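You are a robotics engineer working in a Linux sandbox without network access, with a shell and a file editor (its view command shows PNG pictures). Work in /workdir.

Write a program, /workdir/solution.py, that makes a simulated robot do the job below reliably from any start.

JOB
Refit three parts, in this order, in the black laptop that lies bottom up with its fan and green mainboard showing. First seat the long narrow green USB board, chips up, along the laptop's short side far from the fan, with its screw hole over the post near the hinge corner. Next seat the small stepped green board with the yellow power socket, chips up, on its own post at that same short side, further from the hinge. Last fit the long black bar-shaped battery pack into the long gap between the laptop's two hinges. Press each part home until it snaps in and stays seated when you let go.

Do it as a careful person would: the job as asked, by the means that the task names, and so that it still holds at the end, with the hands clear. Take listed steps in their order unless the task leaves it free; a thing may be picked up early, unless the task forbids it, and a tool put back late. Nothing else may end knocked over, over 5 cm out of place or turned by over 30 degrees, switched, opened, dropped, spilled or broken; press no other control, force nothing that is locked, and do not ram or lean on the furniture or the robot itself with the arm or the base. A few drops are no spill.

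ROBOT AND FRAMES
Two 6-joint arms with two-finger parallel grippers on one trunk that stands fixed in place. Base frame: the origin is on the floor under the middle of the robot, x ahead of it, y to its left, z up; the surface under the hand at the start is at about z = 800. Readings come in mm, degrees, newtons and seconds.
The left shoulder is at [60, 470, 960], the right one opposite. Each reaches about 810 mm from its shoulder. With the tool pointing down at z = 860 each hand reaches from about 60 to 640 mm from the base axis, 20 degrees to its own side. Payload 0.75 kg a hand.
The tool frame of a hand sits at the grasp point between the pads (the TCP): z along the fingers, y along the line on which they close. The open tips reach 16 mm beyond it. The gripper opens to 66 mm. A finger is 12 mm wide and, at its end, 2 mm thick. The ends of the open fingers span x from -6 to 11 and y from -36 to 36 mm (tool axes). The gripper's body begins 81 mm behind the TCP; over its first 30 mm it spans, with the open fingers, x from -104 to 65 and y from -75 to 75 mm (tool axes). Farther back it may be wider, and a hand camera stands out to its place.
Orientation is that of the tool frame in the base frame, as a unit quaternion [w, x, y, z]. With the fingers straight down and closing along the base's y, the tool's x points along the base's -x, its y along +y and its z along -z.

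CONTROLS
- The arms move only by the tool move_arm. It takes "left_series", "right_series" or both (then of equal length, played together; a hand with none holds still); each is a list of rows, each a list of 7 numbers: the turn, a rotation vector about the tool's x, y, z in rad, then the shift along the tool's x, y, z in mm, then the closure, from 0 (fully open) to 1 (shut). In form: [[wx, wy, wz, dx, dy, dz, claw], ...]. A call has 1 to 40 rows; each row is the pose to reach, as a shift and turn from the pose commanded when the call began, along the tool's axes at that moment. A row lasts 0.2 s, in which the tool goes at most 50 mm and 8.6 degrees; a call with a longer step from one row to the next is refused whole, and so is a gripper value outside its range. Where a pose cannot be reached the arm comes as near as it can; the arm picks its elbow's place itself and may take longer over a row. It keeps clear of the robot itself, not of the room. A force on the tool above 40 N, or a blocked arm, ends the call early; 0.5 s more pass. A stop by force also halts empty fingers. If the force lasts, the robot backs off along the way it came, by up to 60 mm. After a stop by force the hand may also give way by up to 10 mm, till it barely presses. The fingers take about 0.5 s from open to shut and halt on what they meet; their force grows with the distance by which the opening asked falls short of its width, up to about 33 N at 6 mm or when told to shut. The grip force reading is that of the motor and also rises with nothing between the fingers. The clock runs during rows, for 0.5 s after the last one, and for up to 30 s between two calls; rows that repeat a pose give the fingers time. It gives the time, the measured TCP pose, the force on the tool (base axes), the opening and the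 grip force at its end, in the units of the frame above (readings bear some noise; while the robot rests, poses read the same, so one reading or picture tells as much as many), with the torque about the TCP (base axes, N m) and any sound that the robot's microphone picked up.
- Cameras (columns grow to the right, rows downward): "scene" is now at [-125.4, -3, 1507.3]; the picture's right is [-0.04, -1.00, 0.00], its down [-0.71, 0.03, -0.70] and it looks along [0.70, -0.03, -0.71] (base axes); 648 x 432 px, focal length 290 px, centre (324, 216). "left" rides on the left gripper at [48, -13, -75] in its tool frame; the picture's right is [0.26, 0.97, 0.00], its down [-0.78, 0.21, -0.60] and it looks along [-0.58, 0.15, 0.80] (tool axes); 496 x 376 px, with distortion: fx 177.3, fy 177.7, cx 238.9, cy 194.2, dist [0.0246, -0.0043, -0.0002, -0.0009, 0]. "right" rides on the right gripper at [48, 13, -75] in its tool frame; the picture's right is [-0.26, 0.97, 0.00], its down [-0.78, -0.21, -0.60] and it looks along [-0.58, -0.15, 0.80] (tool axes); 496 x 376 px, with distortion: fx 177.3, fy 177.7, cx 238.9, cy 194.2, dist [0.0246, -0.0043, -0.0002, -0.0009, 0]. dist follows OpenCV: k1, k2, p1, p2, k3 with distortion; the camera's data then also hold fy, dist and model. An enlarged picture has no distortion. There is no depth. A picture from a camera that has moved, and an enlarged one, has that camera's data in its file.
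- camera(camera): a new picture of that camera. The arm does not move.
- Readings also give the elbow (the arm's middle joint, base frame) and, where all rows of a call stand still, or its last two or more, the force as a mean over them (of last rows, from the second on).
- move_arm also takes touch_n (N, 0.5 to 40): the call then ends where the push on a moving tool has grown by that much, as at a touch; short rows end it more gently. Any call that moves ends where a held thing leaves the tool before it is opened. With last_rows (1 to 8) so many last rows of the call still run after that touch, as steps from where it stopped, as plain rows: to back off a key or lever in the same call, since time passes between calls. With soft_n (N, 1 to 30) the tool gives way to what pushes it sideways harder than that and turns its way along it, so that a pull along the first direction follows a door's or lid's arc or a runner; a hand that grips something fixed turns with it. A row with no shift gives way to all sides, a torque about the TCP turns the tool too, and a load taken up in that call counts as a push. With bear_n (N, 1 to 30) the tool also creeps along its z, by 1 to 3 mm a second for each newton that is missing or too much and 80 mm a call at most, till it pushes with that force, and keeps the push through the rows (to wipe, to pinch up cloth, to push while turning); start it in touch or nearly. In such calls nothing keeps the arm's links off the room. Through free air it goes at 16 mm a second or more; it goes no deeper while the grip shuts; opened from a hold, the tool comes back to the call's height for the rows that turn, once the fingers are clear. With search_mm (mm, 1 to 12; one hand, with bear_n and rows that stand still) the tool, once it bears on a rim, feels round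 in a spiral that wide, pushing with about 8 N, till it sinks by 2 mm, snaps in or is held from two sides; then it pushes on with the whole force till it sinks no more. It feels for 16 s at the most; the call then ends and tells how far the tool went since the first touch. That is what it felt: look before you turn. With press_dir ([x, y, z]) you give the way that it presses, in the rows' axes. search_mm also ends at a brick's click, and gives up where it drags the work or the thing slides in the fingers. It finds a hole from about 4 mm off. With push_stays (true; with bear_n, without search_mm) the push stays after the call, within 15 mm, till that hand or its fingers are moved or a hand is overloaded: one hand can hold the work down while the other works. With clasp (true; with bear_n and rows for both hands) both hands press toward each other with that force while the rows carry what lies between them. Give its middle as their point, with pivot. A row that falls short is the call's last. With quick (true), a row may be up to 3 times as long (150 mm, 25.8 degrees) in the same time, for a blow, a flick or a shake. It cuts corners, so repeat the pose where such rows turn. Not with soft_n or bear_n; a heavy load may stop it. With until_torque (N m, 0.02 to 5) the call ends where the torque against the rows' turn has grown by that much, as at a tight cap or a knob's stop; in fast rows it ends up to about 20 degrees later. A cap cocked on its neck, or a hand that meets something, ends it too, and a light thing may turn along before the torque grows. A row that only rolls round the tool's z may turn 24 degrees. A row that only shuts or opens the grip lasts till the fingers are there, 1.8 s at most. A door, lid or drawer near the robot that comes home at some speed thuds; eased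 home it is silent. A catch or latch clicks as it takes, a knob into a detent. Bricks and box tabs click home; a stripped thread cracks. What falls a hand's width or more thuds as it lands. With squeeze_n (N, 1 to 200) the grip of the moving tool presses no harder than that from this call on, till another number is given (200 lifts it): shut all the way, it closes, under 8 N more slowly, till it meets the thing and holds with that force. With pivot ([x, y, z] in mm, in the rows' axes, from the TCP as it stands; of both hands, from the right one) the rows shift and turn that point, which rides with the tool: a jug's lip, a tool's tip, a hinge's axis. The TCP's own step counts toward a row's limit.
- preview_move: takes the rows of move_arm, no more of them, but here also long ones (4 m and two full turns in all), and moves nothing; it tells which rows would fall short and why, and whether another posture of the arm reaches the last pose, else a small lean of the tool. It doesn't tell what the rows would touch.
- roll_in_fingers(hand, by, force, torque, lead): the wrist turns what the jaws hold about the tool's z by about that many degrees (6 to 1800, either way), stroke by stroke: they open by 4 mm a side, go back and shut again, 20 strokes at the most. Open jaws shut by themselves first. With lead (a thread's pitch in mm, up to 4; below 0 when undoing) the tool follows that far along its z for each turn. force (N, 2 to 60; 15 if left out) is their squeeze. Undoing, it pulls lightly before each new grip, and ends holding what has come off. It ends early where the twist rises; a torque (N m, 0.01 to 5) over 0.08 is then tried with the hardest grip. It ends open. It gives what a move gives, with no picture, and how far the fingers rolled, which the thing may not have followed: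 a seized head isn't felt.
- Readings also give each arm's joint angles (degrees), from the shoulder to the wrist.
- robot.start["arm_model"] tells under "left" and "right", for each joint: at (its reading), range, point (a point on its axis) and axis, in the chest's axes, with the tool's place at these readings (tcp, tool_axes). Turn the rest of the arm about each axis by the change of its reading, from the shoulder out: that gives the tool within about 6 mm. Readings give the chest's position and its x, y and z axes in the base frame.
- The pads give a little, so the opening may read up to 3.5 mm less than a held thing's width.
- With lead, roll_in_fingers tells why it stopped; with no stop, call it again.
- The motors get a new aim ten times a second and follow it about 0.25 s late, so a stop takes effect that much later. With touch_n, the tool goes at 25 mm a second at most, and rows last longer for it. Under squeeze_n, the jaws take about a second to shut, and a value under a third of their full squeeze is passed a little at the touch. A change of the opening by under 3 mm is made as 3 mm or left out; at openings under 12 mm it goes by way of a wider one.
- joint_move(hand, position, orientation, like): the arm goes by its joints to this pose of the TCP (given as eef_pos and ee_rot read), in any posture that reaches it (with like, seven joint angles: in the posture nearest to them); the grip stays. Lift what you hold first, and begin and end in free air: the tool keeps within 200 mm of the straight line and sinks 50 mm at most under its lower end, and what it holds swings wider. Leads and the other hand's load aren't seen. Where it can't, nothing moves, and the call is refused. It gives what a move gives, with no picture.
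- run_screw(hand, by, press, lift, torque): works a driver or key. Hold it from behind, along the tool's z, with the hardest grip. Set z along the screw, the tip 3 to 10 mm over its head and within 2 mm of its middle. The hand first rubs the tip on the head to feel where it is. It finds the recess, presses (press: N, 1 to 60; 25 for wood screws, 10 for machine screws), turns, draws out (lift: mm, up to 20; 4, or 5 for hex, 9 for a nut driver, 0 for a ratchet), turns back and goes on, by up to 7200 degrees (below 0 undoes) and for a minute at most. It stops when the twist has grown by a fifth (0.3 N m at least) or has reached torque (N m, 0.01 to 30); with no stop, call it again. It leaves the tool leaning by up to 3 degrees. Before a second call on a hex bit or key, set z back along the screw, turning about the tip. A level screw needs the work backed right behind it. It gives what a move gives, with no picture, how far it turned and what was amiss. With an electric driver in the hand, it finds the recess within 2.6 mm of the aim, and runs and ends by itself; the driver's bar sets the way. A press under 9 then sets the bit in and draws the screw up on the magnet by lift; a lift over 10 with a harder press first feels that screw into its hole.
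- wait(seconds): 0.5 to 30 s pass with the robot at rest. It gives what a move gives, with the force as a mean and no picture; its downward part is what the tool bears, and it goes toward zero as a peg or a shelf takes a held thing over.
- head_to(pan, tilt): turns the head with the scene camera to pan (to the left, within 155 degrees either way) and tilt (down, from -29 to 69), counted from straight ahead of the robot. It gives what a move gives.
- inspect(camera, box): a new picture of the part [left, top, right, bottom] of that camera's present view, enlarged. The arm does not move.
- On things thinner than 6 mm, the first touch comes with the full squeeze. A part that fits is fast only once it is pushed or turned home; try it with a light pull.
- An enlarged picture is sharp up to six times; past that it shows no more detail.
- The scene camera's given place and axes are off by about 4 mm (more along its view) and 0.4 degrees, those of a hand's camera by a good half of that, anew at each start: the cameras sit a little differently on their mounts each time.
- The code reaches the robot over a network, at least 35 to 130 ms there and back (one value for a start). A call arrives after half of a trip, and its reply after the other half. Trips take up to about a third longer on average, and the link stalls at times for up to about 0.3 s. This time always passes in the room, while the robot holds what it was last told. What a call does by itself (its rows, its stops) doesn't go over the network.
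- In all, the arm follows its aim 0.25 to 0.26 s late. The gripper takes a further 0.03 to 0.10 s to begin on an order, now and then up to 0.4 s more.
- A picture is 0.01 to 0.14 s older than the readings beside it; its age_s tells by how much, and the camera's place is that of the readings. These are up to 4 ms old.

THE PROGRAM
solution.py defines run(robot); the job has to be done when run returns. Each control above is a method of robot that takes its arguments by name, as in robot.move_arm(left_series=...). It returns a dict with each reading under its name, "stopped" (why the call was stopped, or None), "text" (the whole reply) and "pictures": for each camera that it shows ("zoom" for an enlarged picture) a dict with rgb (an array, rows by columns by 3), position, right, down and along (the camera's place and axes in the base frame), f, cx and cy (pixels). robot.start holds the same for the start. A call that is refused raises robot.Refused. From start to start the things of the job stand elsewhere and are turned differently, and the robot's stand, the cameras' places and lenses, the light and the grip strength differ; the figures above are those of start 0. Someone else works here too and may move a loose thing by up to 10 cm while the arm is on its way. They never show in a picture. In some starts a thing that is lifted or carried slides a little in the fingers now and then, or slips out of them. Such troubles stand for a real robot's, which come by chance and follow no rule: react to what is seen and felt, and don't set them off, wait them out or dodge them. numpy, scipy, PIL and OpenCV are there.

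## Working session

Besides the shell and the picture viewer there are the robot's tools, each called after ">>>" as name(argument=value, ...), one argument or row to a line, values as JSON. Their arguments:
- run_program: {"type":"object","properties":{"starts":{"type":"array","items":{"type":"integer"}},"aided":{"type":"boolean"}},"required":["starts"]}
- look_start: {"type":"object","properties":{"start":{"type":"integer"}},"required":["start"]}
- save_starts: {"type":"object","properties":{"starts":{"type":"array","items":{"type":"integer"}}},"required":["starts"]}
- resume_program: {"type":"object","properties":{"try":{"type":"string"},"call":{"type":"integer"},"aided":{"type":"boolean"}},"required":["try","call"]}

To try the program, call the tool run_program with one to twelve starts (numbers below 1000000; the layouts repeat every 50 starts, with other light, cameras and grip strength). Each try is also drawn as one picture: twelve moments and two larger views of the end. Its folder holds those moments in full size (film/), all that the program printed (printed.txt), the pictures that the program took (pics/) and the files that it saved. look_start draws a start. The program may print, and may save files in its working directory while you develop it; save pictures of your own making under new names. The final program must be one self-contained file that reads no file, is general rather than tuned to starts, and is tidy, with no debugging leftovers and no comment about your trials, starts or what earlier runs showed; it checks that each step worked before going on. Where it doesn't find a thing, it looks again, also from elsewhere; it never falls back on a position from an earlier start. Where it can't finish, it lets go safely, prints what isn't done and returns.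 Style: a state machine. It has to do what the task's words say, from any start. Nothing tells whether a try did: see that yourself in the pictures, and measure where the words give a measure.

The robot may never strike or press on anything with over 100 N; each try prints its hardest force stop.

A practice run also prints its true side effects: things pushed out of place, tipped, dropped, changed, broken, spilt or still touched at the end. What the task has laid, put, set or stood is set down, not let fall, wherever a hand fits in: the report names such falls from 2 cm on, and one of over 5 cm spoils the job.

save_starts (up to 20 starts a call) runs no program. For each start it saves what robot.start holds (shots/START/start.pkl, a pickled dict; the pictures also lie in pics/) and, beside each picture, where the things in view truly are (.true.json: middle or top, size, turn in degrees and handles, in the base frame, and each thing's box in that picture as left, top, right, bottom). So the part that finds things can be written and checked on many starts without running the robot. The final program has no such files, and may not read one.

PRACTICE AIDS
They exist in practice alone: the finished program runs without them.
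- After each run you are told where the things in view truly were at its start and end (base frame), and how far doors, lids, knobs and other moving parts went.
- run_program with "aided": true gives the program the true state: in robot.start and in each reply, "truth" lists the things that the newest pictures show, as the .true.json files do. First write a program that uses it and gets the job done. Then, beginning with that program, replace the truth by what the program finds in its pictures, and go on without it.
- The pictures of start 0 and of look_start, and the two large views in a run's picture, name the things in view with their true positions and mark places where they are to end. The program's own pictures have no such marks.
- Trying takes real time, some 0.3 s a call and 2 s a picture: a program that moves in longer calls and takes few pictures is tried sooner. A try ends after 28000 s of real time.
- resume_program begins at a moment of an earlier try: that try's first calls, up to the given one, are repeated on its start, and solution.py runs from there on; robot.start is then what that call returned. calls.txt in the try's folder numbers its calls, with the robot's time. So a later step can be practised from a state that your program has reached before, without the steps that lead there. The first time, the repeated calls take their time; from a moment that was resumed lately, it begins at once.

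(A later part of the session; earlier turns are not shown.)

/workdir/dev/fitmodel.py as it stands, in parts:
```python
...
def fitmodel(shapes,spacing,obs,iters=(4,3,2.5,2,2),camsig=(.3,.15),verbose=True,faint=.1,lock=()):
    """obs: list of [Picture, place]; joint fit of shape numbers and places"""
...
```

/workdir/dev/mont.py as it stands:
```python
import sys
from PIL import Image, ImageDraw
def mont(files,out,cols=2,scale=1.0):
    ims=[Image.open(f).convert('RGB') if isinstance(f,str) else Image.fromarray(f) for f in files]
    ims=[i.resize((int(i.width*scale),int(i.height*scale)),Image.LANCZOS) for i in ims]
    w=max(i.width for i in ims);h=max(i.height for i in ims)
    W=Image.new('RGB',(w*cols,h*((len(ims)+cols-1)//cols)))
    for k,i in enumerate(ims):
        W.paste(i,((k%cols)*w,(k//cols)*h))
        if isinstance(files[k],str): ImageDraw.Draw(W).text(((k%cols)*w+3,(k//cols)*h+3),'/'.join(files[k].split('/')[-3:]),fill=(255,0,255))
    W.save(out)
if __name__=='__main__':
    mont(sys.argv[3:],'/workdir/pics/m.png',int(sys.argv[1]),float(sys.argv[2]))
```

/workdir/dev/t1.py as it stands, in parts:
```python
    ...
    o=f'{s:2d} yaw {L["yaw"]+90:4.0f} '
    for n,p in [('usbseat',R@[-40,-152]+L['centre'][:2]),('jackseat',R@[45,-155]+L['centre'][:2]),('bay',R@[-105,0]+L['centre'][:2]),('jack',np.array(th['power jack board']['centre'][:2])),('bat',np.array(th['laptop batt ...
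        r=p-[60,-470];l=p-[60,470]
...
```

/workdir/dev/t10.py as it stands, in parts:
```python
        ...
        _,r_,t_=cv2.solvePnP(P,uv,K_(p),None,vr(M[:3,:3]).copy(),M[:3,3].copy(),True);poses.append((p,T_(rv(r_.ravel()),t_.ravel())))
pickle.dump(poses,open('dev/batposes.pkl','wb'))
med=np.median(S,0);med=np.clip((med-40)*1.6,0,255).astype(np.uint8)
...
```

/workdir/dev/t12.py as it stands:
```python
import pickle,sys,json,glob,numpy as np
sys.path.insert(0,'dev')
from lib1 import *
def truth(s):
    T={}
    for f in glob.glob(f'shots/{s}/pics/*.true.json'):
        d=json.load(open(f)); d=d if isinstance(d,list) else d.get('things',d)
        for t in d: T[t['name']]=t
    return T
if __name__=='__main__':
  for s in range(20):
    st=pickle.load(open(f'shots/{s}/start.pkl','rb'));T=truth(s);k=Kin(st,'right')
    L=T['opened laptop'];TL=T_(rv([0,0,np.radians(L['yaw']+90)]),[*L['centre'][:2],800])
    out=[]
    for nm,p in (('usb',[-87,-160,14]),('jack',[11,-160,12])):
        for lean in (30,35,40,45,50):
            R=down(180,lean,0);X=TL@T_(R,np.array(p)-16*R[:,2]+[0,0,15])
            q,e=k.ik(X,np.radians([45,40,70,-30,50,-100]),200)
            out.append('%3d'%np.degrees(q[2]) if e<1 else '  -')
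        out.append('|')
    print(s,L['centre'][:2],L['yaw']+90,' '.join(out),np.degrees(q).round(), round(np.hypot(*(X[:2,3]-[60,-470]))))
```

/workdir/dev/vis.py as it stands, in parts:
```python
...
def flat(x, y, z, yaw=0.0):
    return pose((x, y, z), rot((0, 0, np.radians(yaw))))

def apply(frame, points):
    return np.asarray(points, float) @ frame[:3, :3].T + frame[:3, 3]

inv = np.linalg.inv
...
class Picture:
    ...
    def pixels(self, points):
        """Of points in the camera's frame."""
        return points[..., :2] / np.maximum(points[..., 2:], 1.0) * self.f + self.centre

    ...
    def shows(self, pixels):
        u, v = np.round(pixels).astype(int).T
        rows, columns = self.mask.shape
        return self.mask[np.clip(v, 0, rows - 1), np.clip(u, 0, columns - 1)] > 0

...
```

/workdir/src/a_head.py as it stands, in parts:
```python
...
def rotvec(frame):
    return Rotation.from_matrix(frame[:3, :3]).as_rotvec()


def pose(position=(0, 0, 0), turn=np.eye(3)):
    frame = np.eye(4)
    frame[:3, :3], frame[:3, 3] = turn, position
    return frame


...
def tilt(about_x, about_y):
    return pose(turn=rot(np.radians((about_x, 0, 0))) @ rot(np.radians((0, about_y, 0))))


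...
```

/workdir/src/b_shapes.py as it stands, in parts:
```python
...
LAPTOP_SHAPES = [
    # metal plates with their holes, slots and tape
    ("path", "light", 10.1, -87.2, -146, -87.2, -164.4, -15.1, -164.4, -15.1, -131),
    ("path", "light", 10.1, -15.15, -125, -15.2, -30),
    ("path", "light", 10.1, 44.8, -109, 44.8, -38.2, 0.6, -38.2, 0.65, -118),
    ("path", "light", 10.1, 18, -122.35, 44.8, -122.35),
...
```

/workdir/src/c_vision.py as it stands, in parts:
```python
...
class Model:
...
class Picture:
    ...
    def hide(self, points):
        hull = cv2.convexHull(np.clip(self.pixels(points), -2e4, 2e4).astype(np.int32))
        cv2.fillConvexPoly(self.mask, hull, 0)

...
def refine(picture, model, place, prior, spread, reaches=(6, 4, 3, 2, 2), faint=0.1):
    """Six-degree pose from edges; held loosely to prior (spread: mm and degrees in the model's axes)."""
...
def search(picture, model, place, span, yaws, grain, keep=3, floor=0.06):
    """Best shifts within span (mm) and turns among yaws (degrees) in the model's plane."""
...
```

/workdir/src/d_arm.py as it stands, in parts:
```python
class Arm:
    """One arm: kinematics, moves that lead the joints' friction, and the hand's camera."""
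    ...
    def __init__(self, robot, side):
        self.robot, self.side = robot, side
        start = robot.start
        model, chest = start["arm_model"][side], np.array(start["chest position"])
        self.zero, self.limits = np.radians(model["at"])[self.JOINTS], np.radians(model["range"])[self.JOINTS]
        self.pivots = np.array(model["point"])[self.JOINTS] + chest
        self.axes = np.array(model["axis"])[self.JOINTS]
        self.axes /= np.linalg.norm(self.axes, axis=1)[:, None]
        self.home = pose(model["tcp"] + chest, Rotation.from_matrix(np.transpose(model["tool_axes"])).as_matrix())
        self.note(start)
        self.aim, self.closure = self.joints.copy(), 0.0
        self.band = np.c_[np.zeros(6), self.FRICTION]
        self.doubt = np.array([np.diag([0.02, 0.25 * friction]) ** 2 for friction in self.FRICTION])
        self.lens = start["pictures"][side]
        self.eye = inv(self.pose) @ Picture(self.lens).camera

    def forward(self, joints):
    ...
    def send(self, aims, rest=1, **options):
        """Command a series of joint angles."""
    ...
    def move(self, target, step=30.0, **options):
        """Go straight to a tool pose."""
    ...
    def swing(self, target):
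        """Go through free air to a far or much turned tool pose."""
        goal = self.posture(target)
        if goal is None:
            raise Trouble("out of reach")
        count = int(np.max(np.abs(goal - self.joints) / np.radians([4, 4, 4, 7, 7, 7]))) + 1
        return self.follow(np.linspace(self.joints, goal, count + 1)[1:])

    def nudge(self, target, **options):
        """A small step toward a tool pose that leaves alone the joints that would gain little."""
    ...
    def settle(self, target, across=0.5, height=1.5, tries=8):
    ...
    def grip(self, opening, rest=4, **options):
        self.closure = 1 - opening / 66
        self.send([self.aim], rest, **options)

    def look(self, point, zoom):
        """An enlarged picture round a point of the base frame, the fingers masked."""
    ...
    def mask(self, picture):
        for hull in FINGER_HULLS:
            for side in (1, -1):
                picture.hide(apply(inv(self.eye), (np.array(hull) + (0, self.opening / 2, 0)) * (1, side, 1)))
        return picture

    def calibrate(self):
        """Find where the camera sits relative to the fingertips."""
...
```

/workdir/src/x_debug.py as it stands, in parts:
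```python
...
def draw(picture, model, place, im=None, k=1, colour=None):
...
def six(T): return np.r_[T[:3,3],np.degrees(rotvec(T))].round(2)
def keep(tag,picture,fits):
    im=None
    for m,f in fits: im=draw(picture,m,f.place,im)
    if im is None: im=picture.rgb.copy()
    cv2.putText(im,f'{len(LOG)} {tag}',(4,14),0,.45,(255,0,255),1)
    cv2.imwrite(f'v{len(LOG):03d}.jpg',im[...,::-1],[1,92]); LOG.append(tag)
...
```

View /workdir/pics/m.png

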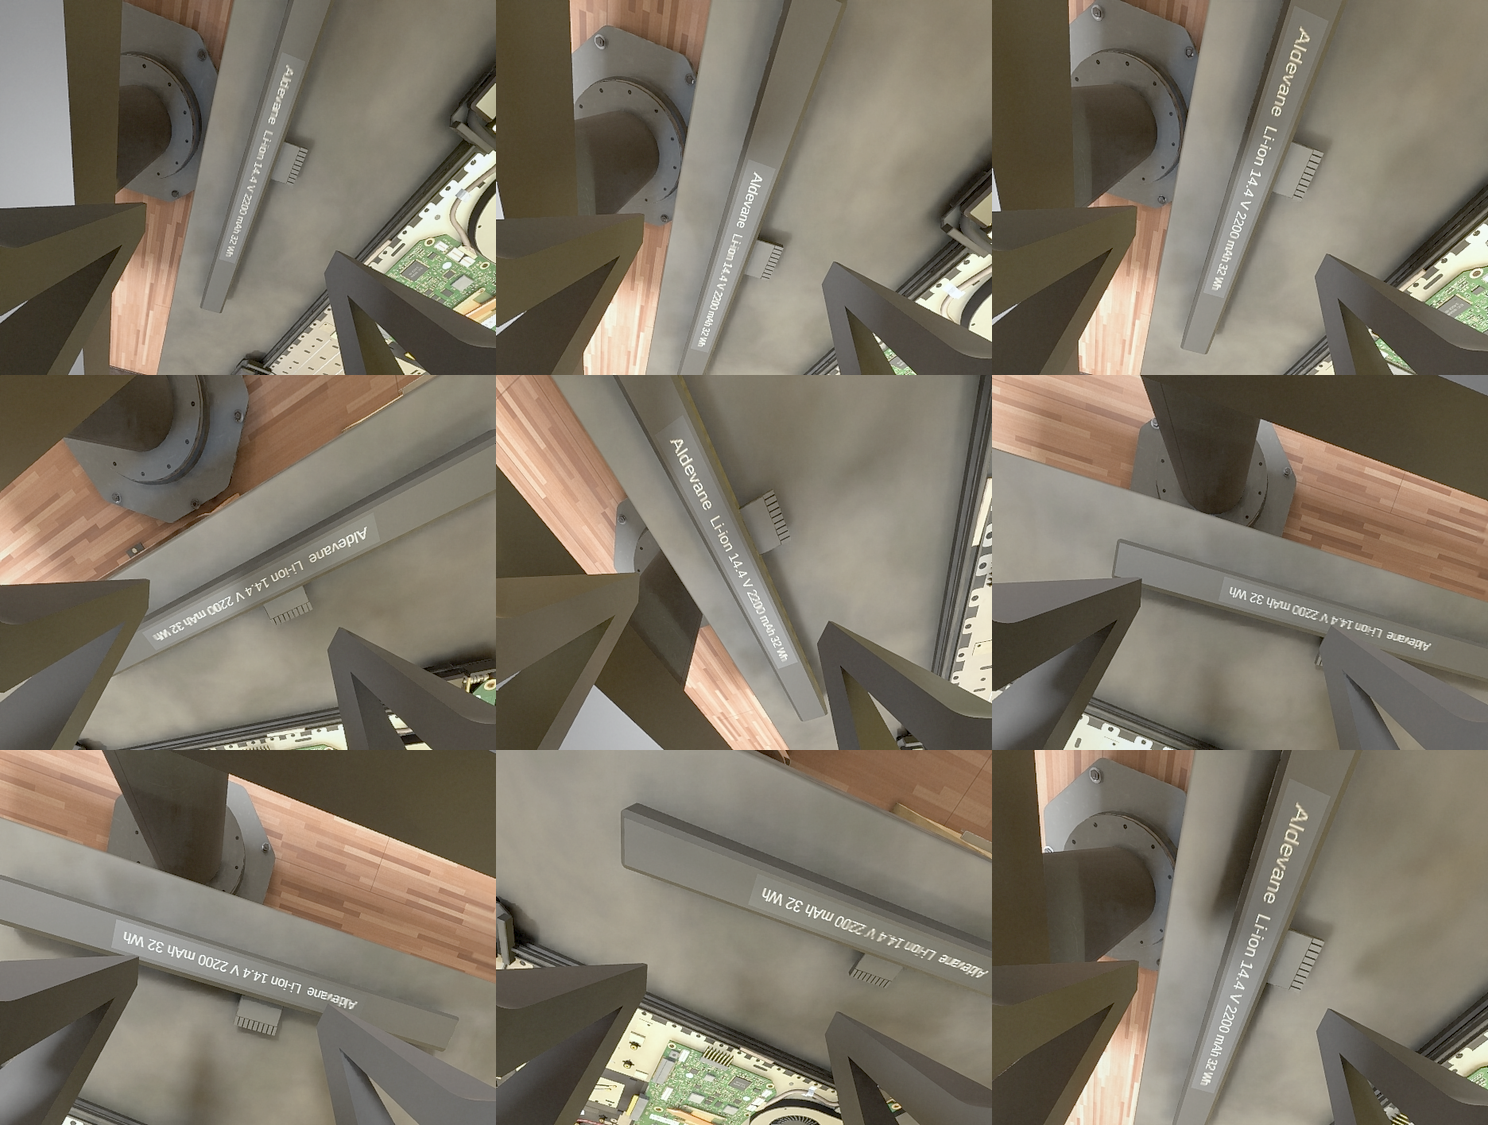

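View /workdir/pics/m2.png

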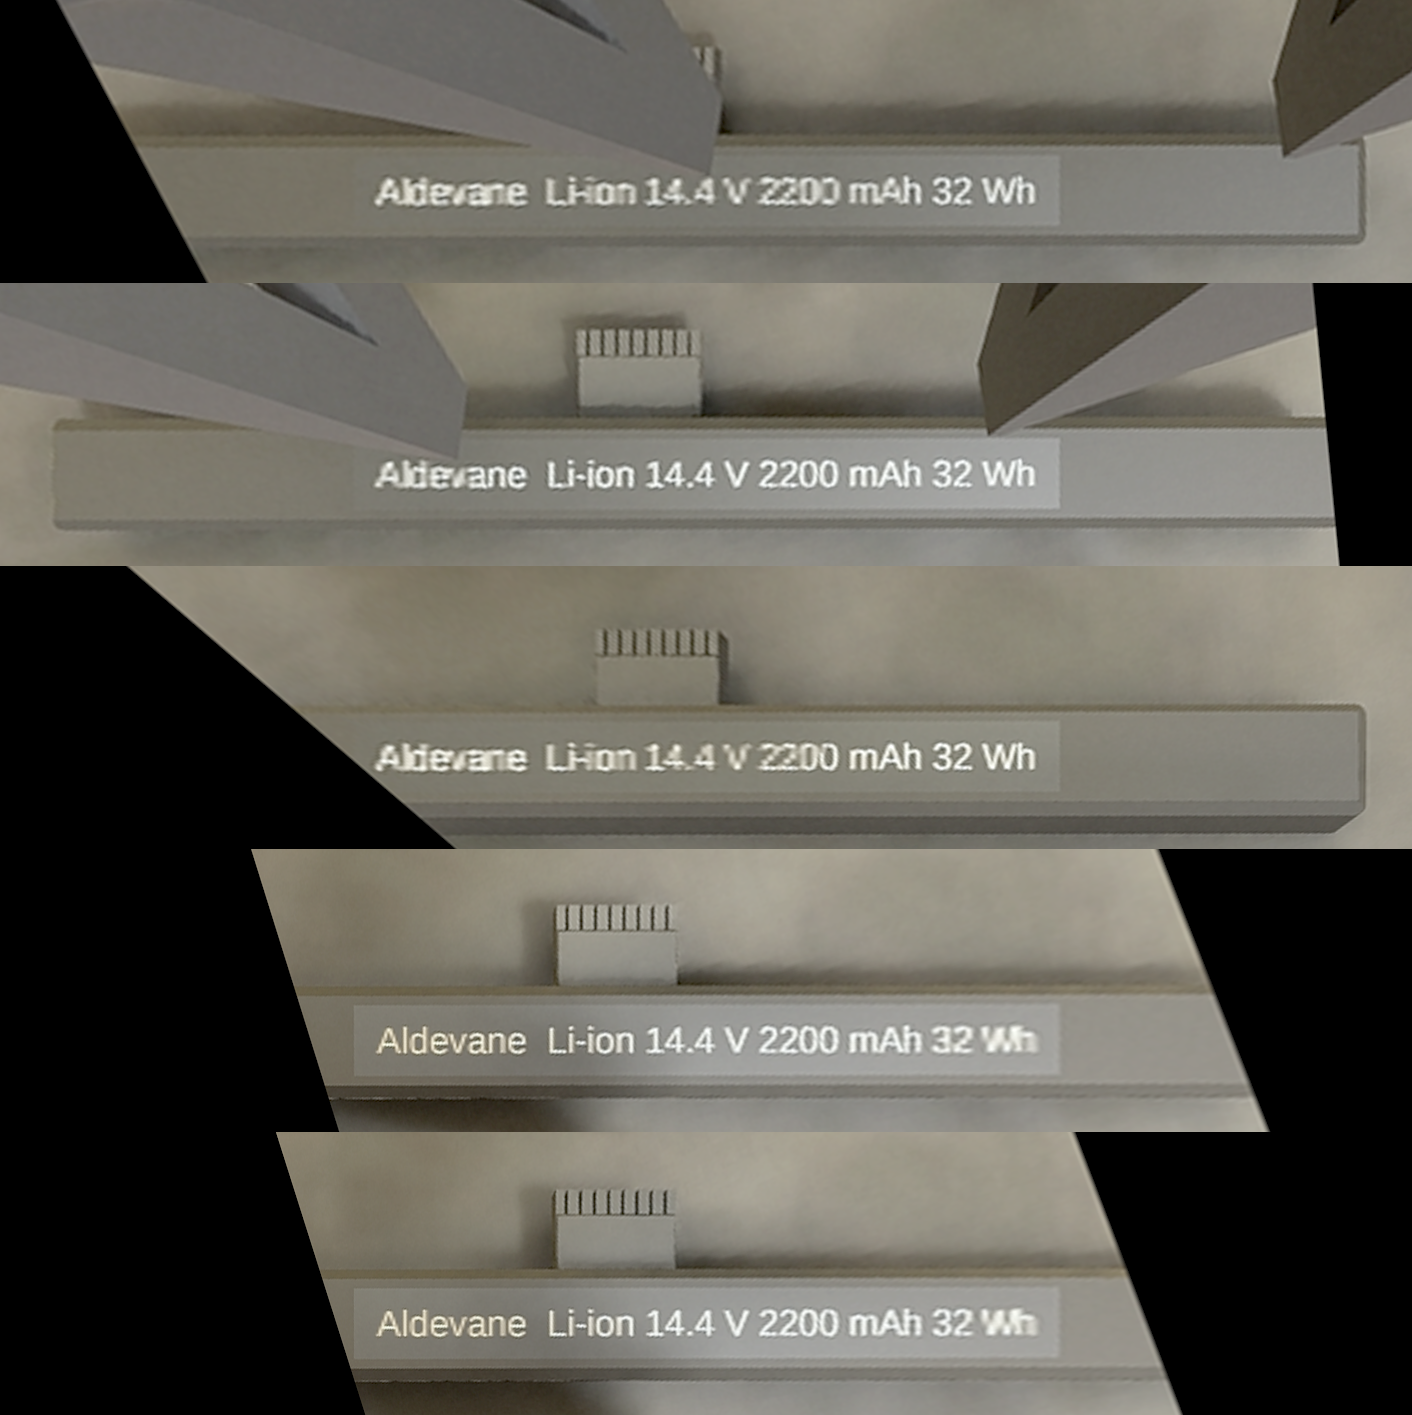

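```bash
cd /workdir && cat > dev/t18.py <<'E'
import sys,pickle; sys.path.insert(0,'dev')
from vis import *
from mont import mont
b=pickle.load(open('dev/batposes.pkl','rb'))
def rect(p,M,z,x0,x1,y0,y1,g):
    P=Picture(p); ys=np.arange(y1,y0,-g); xs=np.arange(x1,x0,-g)
    Y,X=np.meshgrid(ys,xs); q=apply(M,np.stack([X,Y,np.full_like(X,z)],-1)); px=P.pixels(q).astype(np.float32)
    res=np.linalg.norm(np.gradient(px,axis=1),axis=2)
    im=cv2.remap(p['rgb'],px,None,cv2.INTER_CUBIC).astype(np.float32).mean(2)
    ok=P.shows(px.reshape(-1,2)).reshape(X.shape)
    return im,ok*res**4
g=.04
S=0;Wt=0
for p,M in b[6:]:
    im,w=rect(p,M,18,-5,4,-60,60,g); im=(im-np.percentile(im,30,axis=0)[None].mean()); S=S+im*w; Wt=Wt+w
im=S/Wt; im=np.clip((im-np.percentile(im,20))/(np.percentile(im,99.5)-np.percentile(im,20)),0,1)*255
im=cv2.cvtColor(im.astype(np.uint8),cv2.COLOR_GRAY2BGR); im=np.vstack([im,np.zeros((25,im.shape[1],3),np.uint8)])
for y in range(-60,61):
    u=int((60-y)/g); cv2.line(im,(u,215),(u,232 if y%2==0 else 222),(0,255,255),1)
    if y%2==0: cv2.putText(im,str(y),(u-10,245),0,.4,(0,255,255),1); im[::6,min(u,2999)]=(255,128,0)
for x in range(-4,4):
    v=int((4-x)/g); im[v,::12]=(0,0,255)
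cv2.imwrite('pics/m2.png',np.vstack([im[:,:1500],im[:,1500:3000]]))
from t12 import truth
ims=[]
for s in range(20):
    st=pickle.load(open(f'shots/{s}/start.pkl','rb'));T=truth(s);c=T['laptop battery pack']['centre']
    p=st['pictures']['scene'];P=Picture(p)
    im,w=rect(p,inv(P.camera)@flat(c[0]-8.5,c[1],800),18,-25,40,-130,130,.7); ims.append(np.dstack([np.clip(im*2,0,255).astype(np.uint8)]*3))
mont(ims,'pics/m.png',4,1)
E
python3 dev/t18.py
```

```text
(no output)
```

View /workdir/pics/m.png

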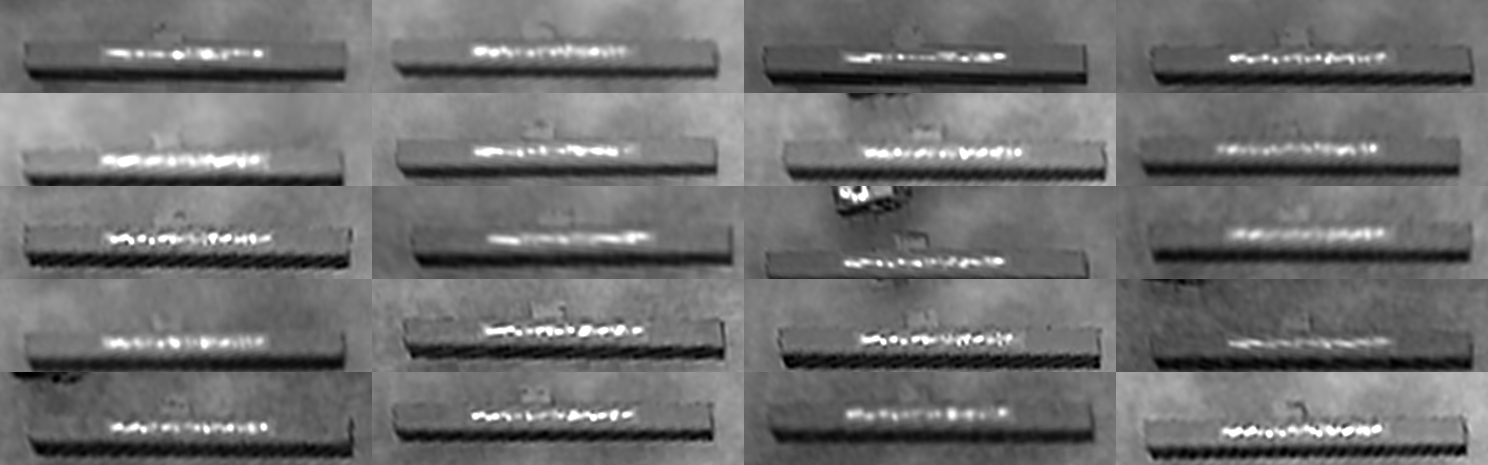

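View /workdir/pics/m2.png

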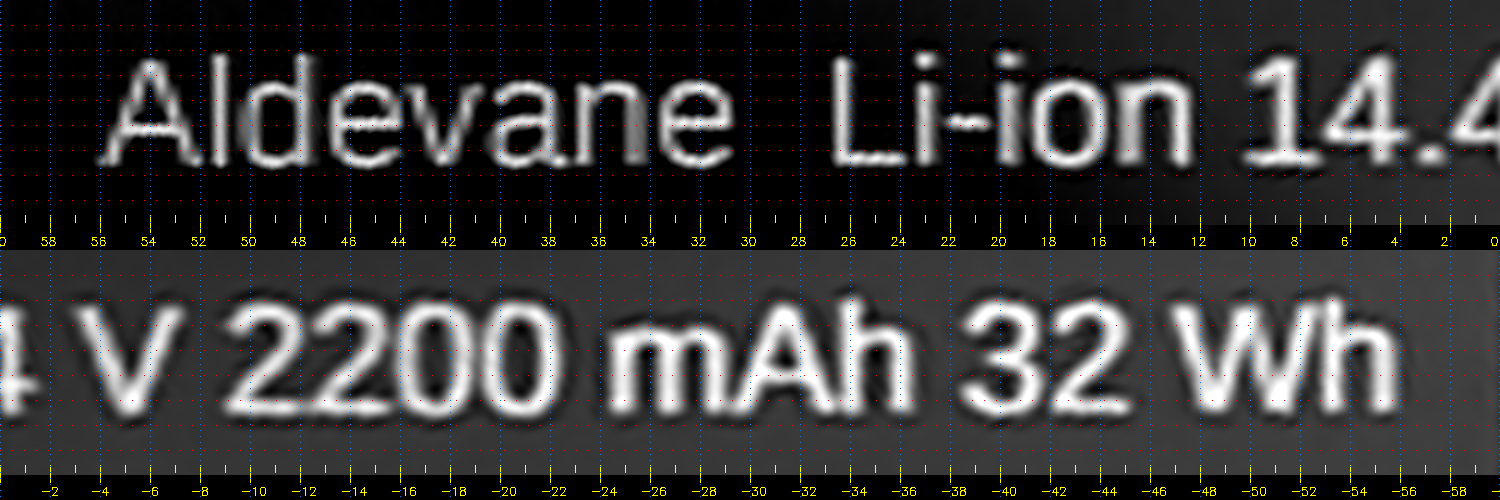

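```bash
cd /workdir && cat > dev/t19.py <<'E'
import sys,pickle; sys.path.insert(0,'dev')
from fitmodel import *
from mont import mont
b=pickle.load(open('dev/batposes.pkl','rb'))
S=[
 ("path","light",18, 1.7,54.4,-2.6,56.2),
 ("path","light",18, -2.7,50.2,-2.7,30.8),
 ("path","light",18, 0.8,31,0.8,46.5),
 ("path","light",18, -2.2,30.5,0.2,30.5),
 ("path","light",18, 1.7,26.65,-2.65,26.65,-2.65,23.7),
 ("disc","light",18,-1,17.2,1.7),
 ("path","light",18,-2.6,12.2,0.2,12.2),
 ("path","light",18,-2.7,10.2,-2.7,7.2),
 ("path","light",18,1.7,-3.0,-2.6,-4.8),("path","light",18,-2.6,-5.7,1.7,-7.4),
 ("path","light",18,-2.7,-9,-2.7,-21.8,-1.6,-22.5,1,-22.5,1.9,-21.5,1.9,-10),
 ("path","light",18,0.7,-24.3,-2.6,-24.3),("path","light",18,-2.6,-36.6,0.2,-36.6),
 ("path","light",18,-2.75,-39,-2.75,-45.2),("path","light",18,1.9,-45,1.9,-39),
 ("path","light",18,1.7,-46.8,-2.6,-48),("path","light",18,-2.6,-55.9,0.2,-55.9),
 ("box","light",18,-6.4,5.6,-60,60),
 ("path","either",17.5,8.5,-112.5,8.5,0),("path","either",17.5,8.5,26,8.5,112.5),("path","either",17.5,-8.5,112.5,-8.5,-112.5),
 ("path","either",17.5,8,112.7,-8,112.7),("path","either",17.5,-8,-112.7,8,-112.7),
 ("path","either",11.5,11,1.8,25,1.8,25,24,11,24),
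]+[("path","dark",11.5,20.3,y-.4,24.7,y-.4) for y in np.linspace(3.8,21.9,8)]+[("path","dark",11.5,24.7,y+.4,20.3,y+.4) for y in np.linspace(3.8,21.9,8)]
obs=[[Picture(p),M] for p,M in b]
S=fitmodel(S,1.,obs,iters=(2.5,2,2,2),camsig=(.2,.1),faint=.05)
m=Model(S,1.)
fits=[refine(p,m,M,M,[5]*6) for p,M in obs]
print(np.round([f.share for f in fits],2))
for f,(p,M) in zip(fits,b): e=inv(M)@f.place; print(e[:3,3].round(2),np.degrees(rotvec(e)).round(2))
mont([draw(o[0],m,f.place,k=2)[:, 150:850] for o,f in list(zip(obs,fits))[8:]],'pics/m.png',2,1)
E
python3 dev/t19.py
```

```text
['path', 'light'] [18.48, 1.65, 54.27, -2.68, 56.0] n 50 ok 0.99 rms 0.22
['path', 'light'] [18.12, -2.65, 50.2, -2.64, 30.8] n 190 ok 0.92 rms 0.24
['path', 'light'] [18.08, 0.76, 31.0, 0.68, 46.5] n 150 ok 0.92 rms 0.25
['path', 'light'] [18.12, -2.18, 30.78, 0.21, 30.6] n 20 ok 0.98 rms 0.16
['path', 'light'] [18.57, 1.7, 26.74, -2.71, 26.71, -2.79, 23.7] n 70 ok 0.99 rms 0.22
['disc', 'light'] [18.14, -0.95, 17.24, 1.76] n 110 ok 0.97 rms 0.25
['path', 'light'] [17.85, -2.6, 12.21, 0.2, 12.23] n 30 ok 0.99 rms 0.23
['path', 'light'] [18.07, -2.71, 10.2, -2.69, 7.2] n 30 ok 0.99 rms 0.13
['path', 'light'] [18.25, 1.62, -2.82, -2.64, -4.71] n 50 ok 0.98 rms 0.20
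['path', 'light'] [18.09, -2.59, -5.68, 1.66, -7.49] n 50 ok 0.98 rms 0.13
['path', 'light'] [18.2, -2.72, -9.0, -2.65, -21.76, -1.57, -22.55, 1.02, -22.56, 1.8, -21.52, 1.76, -10.0] n 300 ok 0.95 rms 0.21
['path', 'light'] [18.12, 0.7, -24.34, -2.6, -24.3] n 30 ok 0.98 rms 0.14
['path', 'light'] [18.36, -2.6, -36.55, 0.2, -36.54] n 30 ok 0.98 rms 0.18
['path', 'light'] [18.16, -2.65, -39.0, -2.69, -45.2] n 60 ok 0.98 rms 0.18
['path', 'light'] [18.04, 1.87, -45.0, 1.88, -39.0] n 60 ok 0.96 rms 0.17
['path', 'light'] [17.93, 1.64, -46.63, -2.58, -48.07] n 40 ok 0.98 rms 0.17
['path', 'light'] [18.45, -2.6, -55.84, 0.2, -55.78] n 30 ok 0.96 rms 0.16
['box', 'light'] [18.12, -6.44, 5.57, -59.98, 59.81] n 2626 ok 0.76 rms 0.11
['path', 'either'] [16.35, 9.19, -112.5, 9.14, -0.0] n 1014 ok 0.65 rms 0.21
['path', 'either'] [16.72, 9.06, 26.0, 9.02, 112.5] n 592 ok 0.47 rms 0.21
['path', 'either'] [18.11, -8.19, 112.5, -7.91, -112.5] n 1832 ok 0.90 rms 0.07
['path', 'either'] [16.63, 8.0, 112.53, -8.0, 112.52] n 16 ok 0.74 rms 0.26
['path', 'either'] [16.51, -8.0, -112.61, 8.0, -112.58] n 96 ok 0.77 rms 0.14
['path', 'either'] [10.53, 11.0, 2.13, 25.01, 1.97, 25.07, 23.91, 11.01, 23.57] n 500 ok 0.73 rms 0.26
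['path', 'dark'] [10.66, 20.3, 3.42, 24.7, 3.39] n 40 ok 0.98 rms 0.21
['path', 'dark'] [10.68, 20.3, 6.03, 24.7, 6.01] n 40 ok 0.88 rms 0.24
['path', 'dark'] [10.69, 20.3, 8.62, 24.7, 8.61] n 40 ok 0.88 rms 0.22
['path', 'dark'] [10.67, 20.3, 11.22, 24.7, 11.2] n 40 ok 0.88 rms 0.24
['path', 'dark'] [10.7, 20.3, 13.82, 24.7, 13.81] n 40 ok 0.88 rms 0.23
['path', 'dark'] [10.69, 20.3, 16.42, 24.7, 16.43] n 40 ok 0.89 rms 0.23
['path', 'dark'] [10.69, 20.3, 19.03, 24.7, 19.01] n 40 ok 0.89 rms 0.22
['path', 'dark'] [10.68, 20.3, 21.62, 24.7, 21.62] n 40 ok 0.88 rms 0.22
['path', 'dark'] [10.85, 24.7, 4.38, 20.3, 4.4] n 40 ok 0.95 rms 0.14
['path', 'dark'] [10.88, 24.7, 6.98, 20.3, 6.99] n 40 ok 0.88 rms 0.13
['path', 'dark'] [10.88, 24.7, 9.56, 20.3, 9.57] n 40 ok 0.88 rms 0.12
['path', 'dark'] [10.92, 24.7, 12.14, 20.3, 12.16] n 40 ok 0.88 rms 0.12
['path', 'dark'] [10.95, 24.7, 14.75, 20.3, 14.74] n 40 ok 0.88 rms 0.10
['path', 'dark'] [10.96, 24.7, 17.33, 20.3, 17.34] n 40 ok 0.88 rms 0.10
['path', 'dark'] [10.99, 24.7, 19.91, 20.3, 19.92] n 40 ok 0.88 rms 0.11
['path', 'dark'] [10.99, 24.7, 22.49, 20.3, 22.49] n 40 ok 0.88 rms 0.12
[0.65 0.66 0.67 0.58 0.67 0.5  0.63 0.57 0.69 0.7 ]
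[ 0.23  0.02 -0.13] [ 0.03 -0.7   0.06]
[ 0.38  0.03 -0.16] [-0.03 -1.12  0.05]
[-0.02  0.06 -0.02] [0.03 0.1  0.06]
[0.32 0.03 0.04] [-0.18 -1.09  0.02]
[-0.6   0.05 -0.01] [-0.07  2.12  0.07]
[-0.14 -0.06 -0.  ] [0.04 0.58 0.06]
[ 0.06 -0.05 -0.09] [-0.07 -0.03  0.07]
[-0.13 -0.1  -0.01] [-0.03  0.39  0.05]
[-0.09  0.08 -0.03] [-0.02  0.34  0.06]
[-0.09  0.08 -0.05] [0.01 0.37 0.07]
```

View /workdir/pics/m.png

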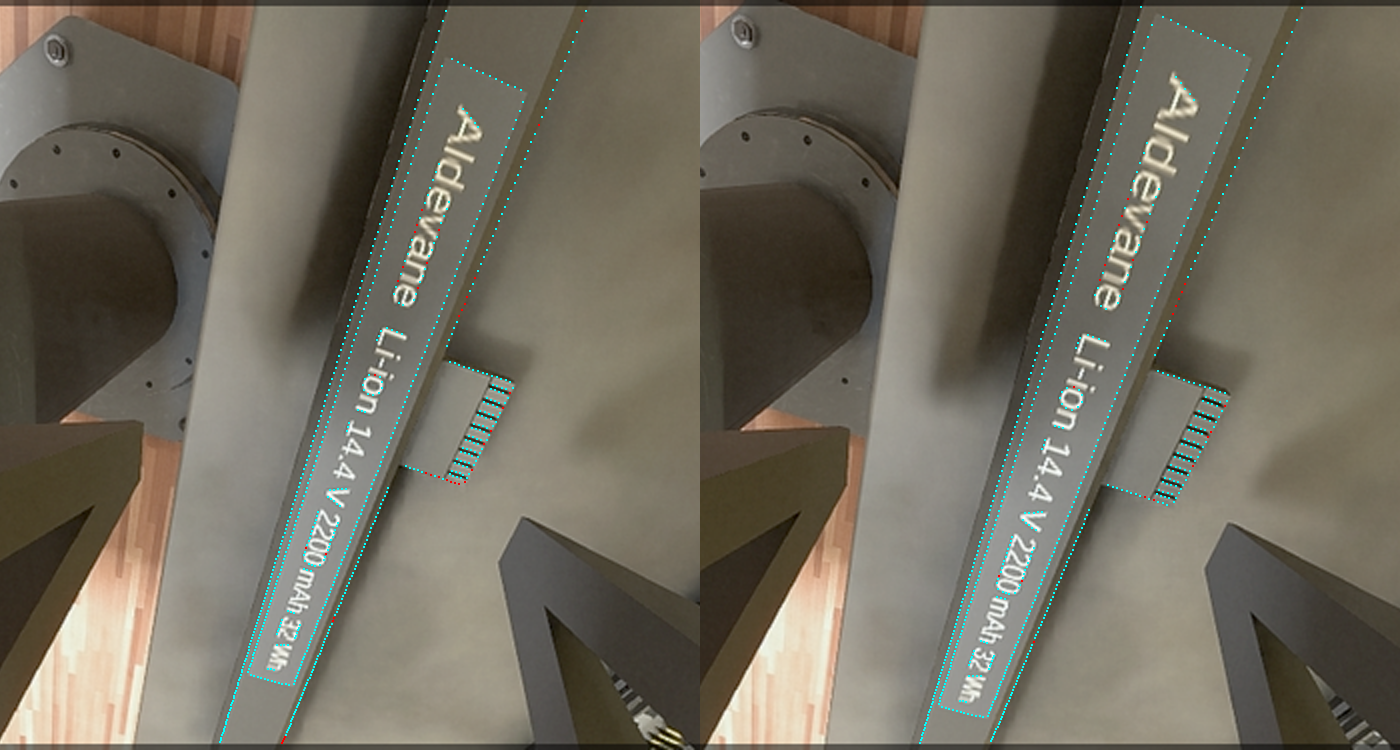

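```bash
cd /workdir && cat >> src/b_shapes.py <<'E'
BATTERY_SHAPES = [
    # the label and the outlines of its words
    ("box", "light", 18.1, -6.45, 5.55, -60, 59.8),
    ("disc", "light", 18.1, -0.95, 17.25, 1.75),
    *[("path", "light", 18.1, *path) for path in (
        (1.65, 54.35, -2.7, 56.1), (-2.65, 50.2, -2.65, 30.8), (0.75, 31, 0.7, 46.5), (-2.2, 30.75, 0.2, 30.6),
        (1.7, 26.75, -2.7, 26.7, -2.75, 23.7), (-2.6, 12.2, 0.2, 12.2), (-2.7, 10.2, -2.7, 7.2),
        (1.6, -2.8, -2.65, -4.7), (-2.6, -5.7, 1.65, -7.5),
        (-2.7, -9, -2.65, -21.75, -1.55, -22.55, 1, -22.55, 1.8, -21.5, 1.75, -10), (0.7, -24.35, -2.6, -24.3),
        (-2.6, -36.55, 0.2, -36.55), (-2.65, -39, -2.7, -45.2), (1.85, -45, 1.85, -39), (1.65, -46.65, -2.6, -48.05),
        (-2.6, -55.8, 0.2, -55.8))],
    # the slots of the plug
    *[("path", "dark", 10.8, 20.3, y - 0.5, 24.7, y - 0.5) for y in np.linspace(3.9, 22.05, 8)],
    *[("path", "dark", 10.8, 24.7, y + 0.5, 20.3, y + 0.5) for y in np.linspace(3.9, 22.05, 8)],
]
E
cat > src/exp3.py <<'E'

LAPTOP, BAT = Model(LAPTOP_SHAPES, 2), Model(BATTERY_SHAPES, 1)
TOE = pose((-2.5, 0, 16))
KP=np.array([100,230,230,70,80,20])
def hand(x, y, z, lean, roll=0, yaw=0):
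    return flat(x, y, z, yaw) @ tilt(roll, -lean) @ tilt(180, 0) @ inv(TOE)
def locate(pic, model, guess, span=0, spread=(8,8,8,4,4,4)):
    place = inv(pic.camera) @ guess
    fits=[]
    if not span:
        fits=[refine(pic, model, place, place, spread)]
    if not fits or fits[0].share<.5:
        fits+=[refine(pic, model, p, p, spread, (10,8,6,4,3,2,2)) for s,p in search(pic, model, place, span or 8, (-6,-3,0,3,6), 1.0 if model is LAPTOP else .6)]
    return max(fits,key=lambda f:f.share)
def run(robot):
    L,R=Arm(robot,'left'),Arm(robot,'right')
    print(np.degrees(L.limits))
    T={t['name']:t for t in robot.start['truth']}
    lap=flat(*T['opened laptop']['centre'][:2],800,T['opened laptop']['yaw']+90)
    R.swing(flat(430,-330,1040,180)@tilt(180,0)@tilt(0,-55))
    L.swing(flat(430,380,1040,180)@tilt(180,0)@tilt(0,-55)); print(L.calibrate().share)
    R=L
    R.swing(hand(350,170,950,25,0,-90)); print(np.degrees(R.joints))
    M=BAT; seat=flat(-108,0,6.5); g=hand(0,-5,8,25,0,-90); W=flat(*T['laptop battery pack']['centre'][:2],800)@pose((-8.5,0,0))
    def see(tag,span=0,zoom=1.5):
        nonlocal W
        pic=R.mask(R.look(apply(W,M.centre),zoom)); f=locate(pic,M,W,span); W=pic.camera@f.place; keep(tag,pic,[(M,f)])
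        e=inv(W)@R.pose@inv(g); print(tag,'%.2f'%f.share,six(e),R.opening,six(W)); return e
    R.move(W@pose((0,0,55))@g); R.grip(36); see('hi',25,1.5)
    for z in (22,6):
        R.settle(W@pose((0,0,z))@g); e=see('z')
    for i in range(8):
        R.nudge(W@pose((0,0,max(e[2,3]-3,0)))@g); e=see('dn')
        if e[2,3]<.7: break
    R.grip(0,6,squeeze_n=200); see('shut'); held=inv(R.pose)@W
    R.move(pose((0,0,55))@R.pose,step=8)
    def both(tag,span=0,zoom=1.2,free=False):
        nonlocal lap,held,W
        if not free: W=R.pose@held
        pic=R.mask(R.look(apply(W,M.centre+(20,0,0)),zoom)); f=locate(pic,M,W,0,(2,2,1,1,1,2)); held=R.eye@f.place; W=R.pose@held
        pic.hide(apply(f.place,[(x,y,z) for x in (-10,10) for y in (-114,114) for z in (0,18)]))
        pic.hide(apply(f.place,[(x,y,z) for x in (0,26) for y in (1,25) for z in (4,12)]))
        fl=locate(pic,LAPTOP,lap,span); lap=pic.camera@fl.place; keep(tag,pic,[(M,f),(LAPTOP,fl)])
        e=inv(lap@seat)@W
        print(tag,'%.2f %.2f'%(f.share,fl.share),six(e),'toe',apply(inv(lap@seat)@R.pose,TOE[:3,3]).round(1),R.reply['left_wrist_force'],R.opening)
        return e
    R.move(lap@seat@pose((0,0,45))@inv(held)); both('hover',25,1.1)
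    for z in (22,14):
        R.settle(lap@seat@pose((0,0,z))@inv(held)); e=both('z%d'%z)
    for i in range(9):
        R.nudge(lap@seat@pose((0,0,e[2,3]-2.5))@inv(held),rest=2); e=both('dn')
        if R.reply['left_mean force'][2]>9: break
    base=R.aim.copy(); J=R.forward(R.joints)[1][:3]/1000
    for F in (5,10,16,22):
        ok=R.send([base+J.T@(-F*lap[:3,2])/KP],4); both('F%d'%F)
        if not ok: break
    R.send([base],3);both('unload')
    R.grip(R.opening+10); both('open',free=True)
    R.move(pose((0,0,30))@R.pose,step=8); both('rest',free=True)
    R.move(pose((0,0,60))@R.pose,step=8); both('rest',free=True)
E
./mk src/exp3.py
```

```text
(no output)
```

>>> run_program(
  starts=[5],
  aided=true,
)

```text
start 5: the program ran to its end; ended at 63 s after 63 calls; force stops 0; side effects: none; picture: runs/016_start5/film.png
truly, at the start (base frame, mm): opened laptop middle [461.0, 73.0, 814.0], turned -101.0 degrees; laptop battery pack middle [283.0, 150.0, 809.0], turned -90.0 degrees; usb board middle [410.0, -149.0, 803.0], turned -90.0 degrees; cooling fan middle [449.0, 189.0, 814.0], turned to -0.0 degrees (shut 0.0, open 360.0); laptop lid middle [469.0, 71.0, 803.0], turned to -0.0 degrees (shut 0.0, open 135.0); power jack board middle [529.0, -142.0, 803.0], turned -90.0 degrees; clock battery middle [543.0, 224.0, 819.0], turned -101.0 degrees; wireless card middle [612.0, -298.0, 801.0], turned -78.0 degrees
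truly, at the end (base frame, mm): opened laptop middle [461.0, 73.0, 814.0], turned -101.0 degrees; laptop battery pack middle [362.0, 92.0, 816.0], turned -101.0 degrees; laptop lid middle [469.0, 71.0, 803.0], turned to -0.0 degrees (shut 0.0, open 135.0); black aerial plug middle [460.0, 26.0, 811.0], turned -76.0 degrees; grey aerial plug middle [467.0, 21.0, 811.0], turned -69.0 degrees; cooling fan middle [449.0, 189.0, 814.0], turned to -0.0 degrees (shut 0.0, open 360.0); black aerial lead middle [442.0, -24.0, 811.0]; grey aerial lead middle [447.0, -28.0, 811.0]; clock battery middle [543.0, 224.0, 819.0], turned -101.0 degrees; usb board middle [410.0, -149.0, 803.0], turned -90.0 degrees; power jack board middle [529.0, -142.0, 803.0], turned -90.0 degrees; wireless card middle [612.0, -298.0, 801.0], turned -78.0 degrees; red tester screwdriver middle [751.0, -388.0, 811.0], turned -123.0 degrees
truly, parts that move: cooling fan turns from 0 (shut) to 360 (open) degrees: -0 at the start, -0 to -0 on the way, -0 at the end; laptop lid turns from 0 (shut) to 135 (open) degrees: -0 at the start, -0 to -0 on the way, -0 at the end; old laptop lid turns from 0 (shut) to 130 (open) degrees: -0 at the start, -0 to -0 on the way, -0 at the end
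.11 59.5  -2.47  0.91  3.46] 36.0 [274.69 153.98 795.98   2.26  -0.9   -2.9 ]
z 0.62 [ 1.92  1.37 21.66  0.03 -0.39  0.68] 36.0 [272.53 152.4  796.27   1.85  -0.63  -3.22]
z 0.62 [1.   0.83 6.21 0.27 0.16 0.39] 36.0 [271.65 151.83 796.33   1.72  -0.98  -3.31]
dn 0.61 [-0.79  0.07  3.01  0.2   1.24 -0.02] 36.0 [271.82 151.63 796.49   1.64  -1.7   -3.39]
dn 0.62 [-1.23  0.32 -1.01  0.69  1.06 -0.9 ] 36.0 [271.72 151.51 796.92   1.53  -1.96  -3.37]
shut 0.59 [-0.71  0.22 -1.04  0.7   1.26 -0.83] 18.7 [271.33 151.32 796.84   1.5   -2.23  -3.45]
hover 0.58 0.95 [ 1.76 -0.65 44.43 -1.97  1.42  1.59] toe [ 1.2 -5.6 53.5] [-13.7, 10.7, -2.0] 18.7
z22 0.61 0.94 [-0.04  0.52 21.24 -0.32  0.24  0.17] toe [-0.8 -4.2 31.4] [-6.2, 6.1, -2.7] 18.7
z14 0.65 0.93 [-0.33 -0.43 13.18 -1.04  0.46  0.34] toe [-0.9 -5.  24.1] [-6.1, 4.9, -2.2] 18.7
dn 0.64 0.94 [-1.17  0.01  9.61 -0.26  0.28 -0.23] toe [-1.8 -4.7 20.5] [-7.2, 8.9, 1.5] 18.7
dn 0.65 0.94 [-1.06  0.19  5.74 -0.19  0.52 -0.18] toe [-1.6 -4.6 16.6] [-11.8, 10.6, 1.2] 18.7
dn 0.65 0.94 [ 0.17 -0.39  4.27 -0.2   0.34 -0.31] toe [-0.4 -5.2 15.2] [-10.5, 10.9, 3.2] 18.7
dn 0.65 0.93 [ 0.2  -0.77  4.21 -0.27  0.47 -0.22] toe [-0.3 -5.6 15.1] [-8.1, 7.8, 4.7] 18.7
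dn 0.65 0.94 [ 0.08 -0.73  3.58  0.03  0.44 -0.3 ] toe [-0.4 -5.6 14.5] [-9.6, 8.5, 4.2] 18.7
dn 0.65 0.94 [-0.01 -0.76  2.81  0.43  0.48 -0.23] toe [-0.5 -5.8 13.6] [-13.3, 12.9, 4.2] 18.7
dn 0.65 0.94 [ 0.02 -0.78  2.93  0.53  0.56 -0.22] toe [-0.4 -5.7 13.7] [-8.8, 9.1, 6.2] 18.7
dn 0.65 0.94 [ 0.12 -0.87  2.27  0.13  0.23 -0.04] toe [-0.3 -5.8 13. ] [7.1, -6.2, 4.4] 18.7
dn 0.65 0.94 [ 0.14 -0.87  2.17  0.08  0.08 -0.01] toe [-0.4 -5.7 13. ] [-10.0, 8.2, 7.6] 18.7
F5 0.65 0.94 [ 0.13 -0.83  2.14  0.16  0.09 -0.02] toe [-0.4 -5.8 12.9] [-9.1, 7.3, 12.5] 18.7
F10 0.66 0.94 [ 0.15 -0.8   1.88  0.16  0.02  0.  ] toe [-0.4 -5.7 12.6] [-4.3, 2.3, 19.2] 18.7
   !! 53.3 ['heard: snap'] ['heard']
F16 0.66 0.94 [-0.07 -0.33  1.02  0.15  0.02  0.04] toe [-0.6 -5.2 11.7] [-4.4, 2.4, 23.8] 18.7
F22 0.65 0.94 [-0.06 -0.31  0.82  0.04 -0.06  0.03] toe [-0.6 -5.2 11.1] [3.7, -5.1, 30.0] 18.7
unload 0.65 0.93 [-0.06 -0.32  0.78  0.   -0.06  0.02] toe [-0.6 -5.2 11. ] [-6.8, 6.8, 8.5] 18.7
open 0.64 0.95 [-0.01 -0.3   0.66 -0.12 -0.12 -0.  ] toe [ 0.7 -5.1  9.2] [-4.8, 4.9, 3.8] 28.7
rest 0.53 0.92 [ 4.04  0.24  2.17 -0.28  0.4  -0.  ] toe [ 2.6 -6.1 38.4] [-2.5, 1.8, -8.6] 28.7
rest 0.51 0.93 [ 3.71 -0.05  2.24 -0.33  0.32  0.06] toe [ 2.  -7.3 98.6] [-0.9, 0.9, -9.3] 28.7
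```

```bash
cd /workdir && head -12 runs/016_start5/printed.txt; python3 dev/mont.py 3 1 runs/016_start5/v0{00,05,06,20,24,25}.jpg; ls runs/016_start5/*.jpg | tail -2
```

```text
[[-175.  175.]
 [-104.   70.]
 [   2.  178.]
 [-175.  175.]
 [-105.  126.]
 [-175.  175.]]
0.9780642226529151
[ 36.23   5.05 107.45  24.2   56.31 113.7 ]
hi 0.70 [ 2.66 -3.11 59.5  -2.47  0.91  3.46] 36.0 [274.69 153.98 795.98   2.26  -0.9   -2.9 ]
z 0.62 [ 1.92  1.37 21.66  0.03 -0.39  0.68] 36.0 [272.53 152.4  796.27   1.85  -0.63  -3.22]
z 0.62 [1.   0.83 6.21 0.27 0.16 0.39] 36.0 [271.65 151.83 796.33   1.72  -0.98  -3.31]
dn 0.61 [-0.79  0.07  3.01  0.2   1.24 -0.02] 36.0 [271.82 151.63 796.49   1.64  -1.7   -3.39]
runs/016_start5/v024.jpg
runs/016_start5/v025.jpg
```

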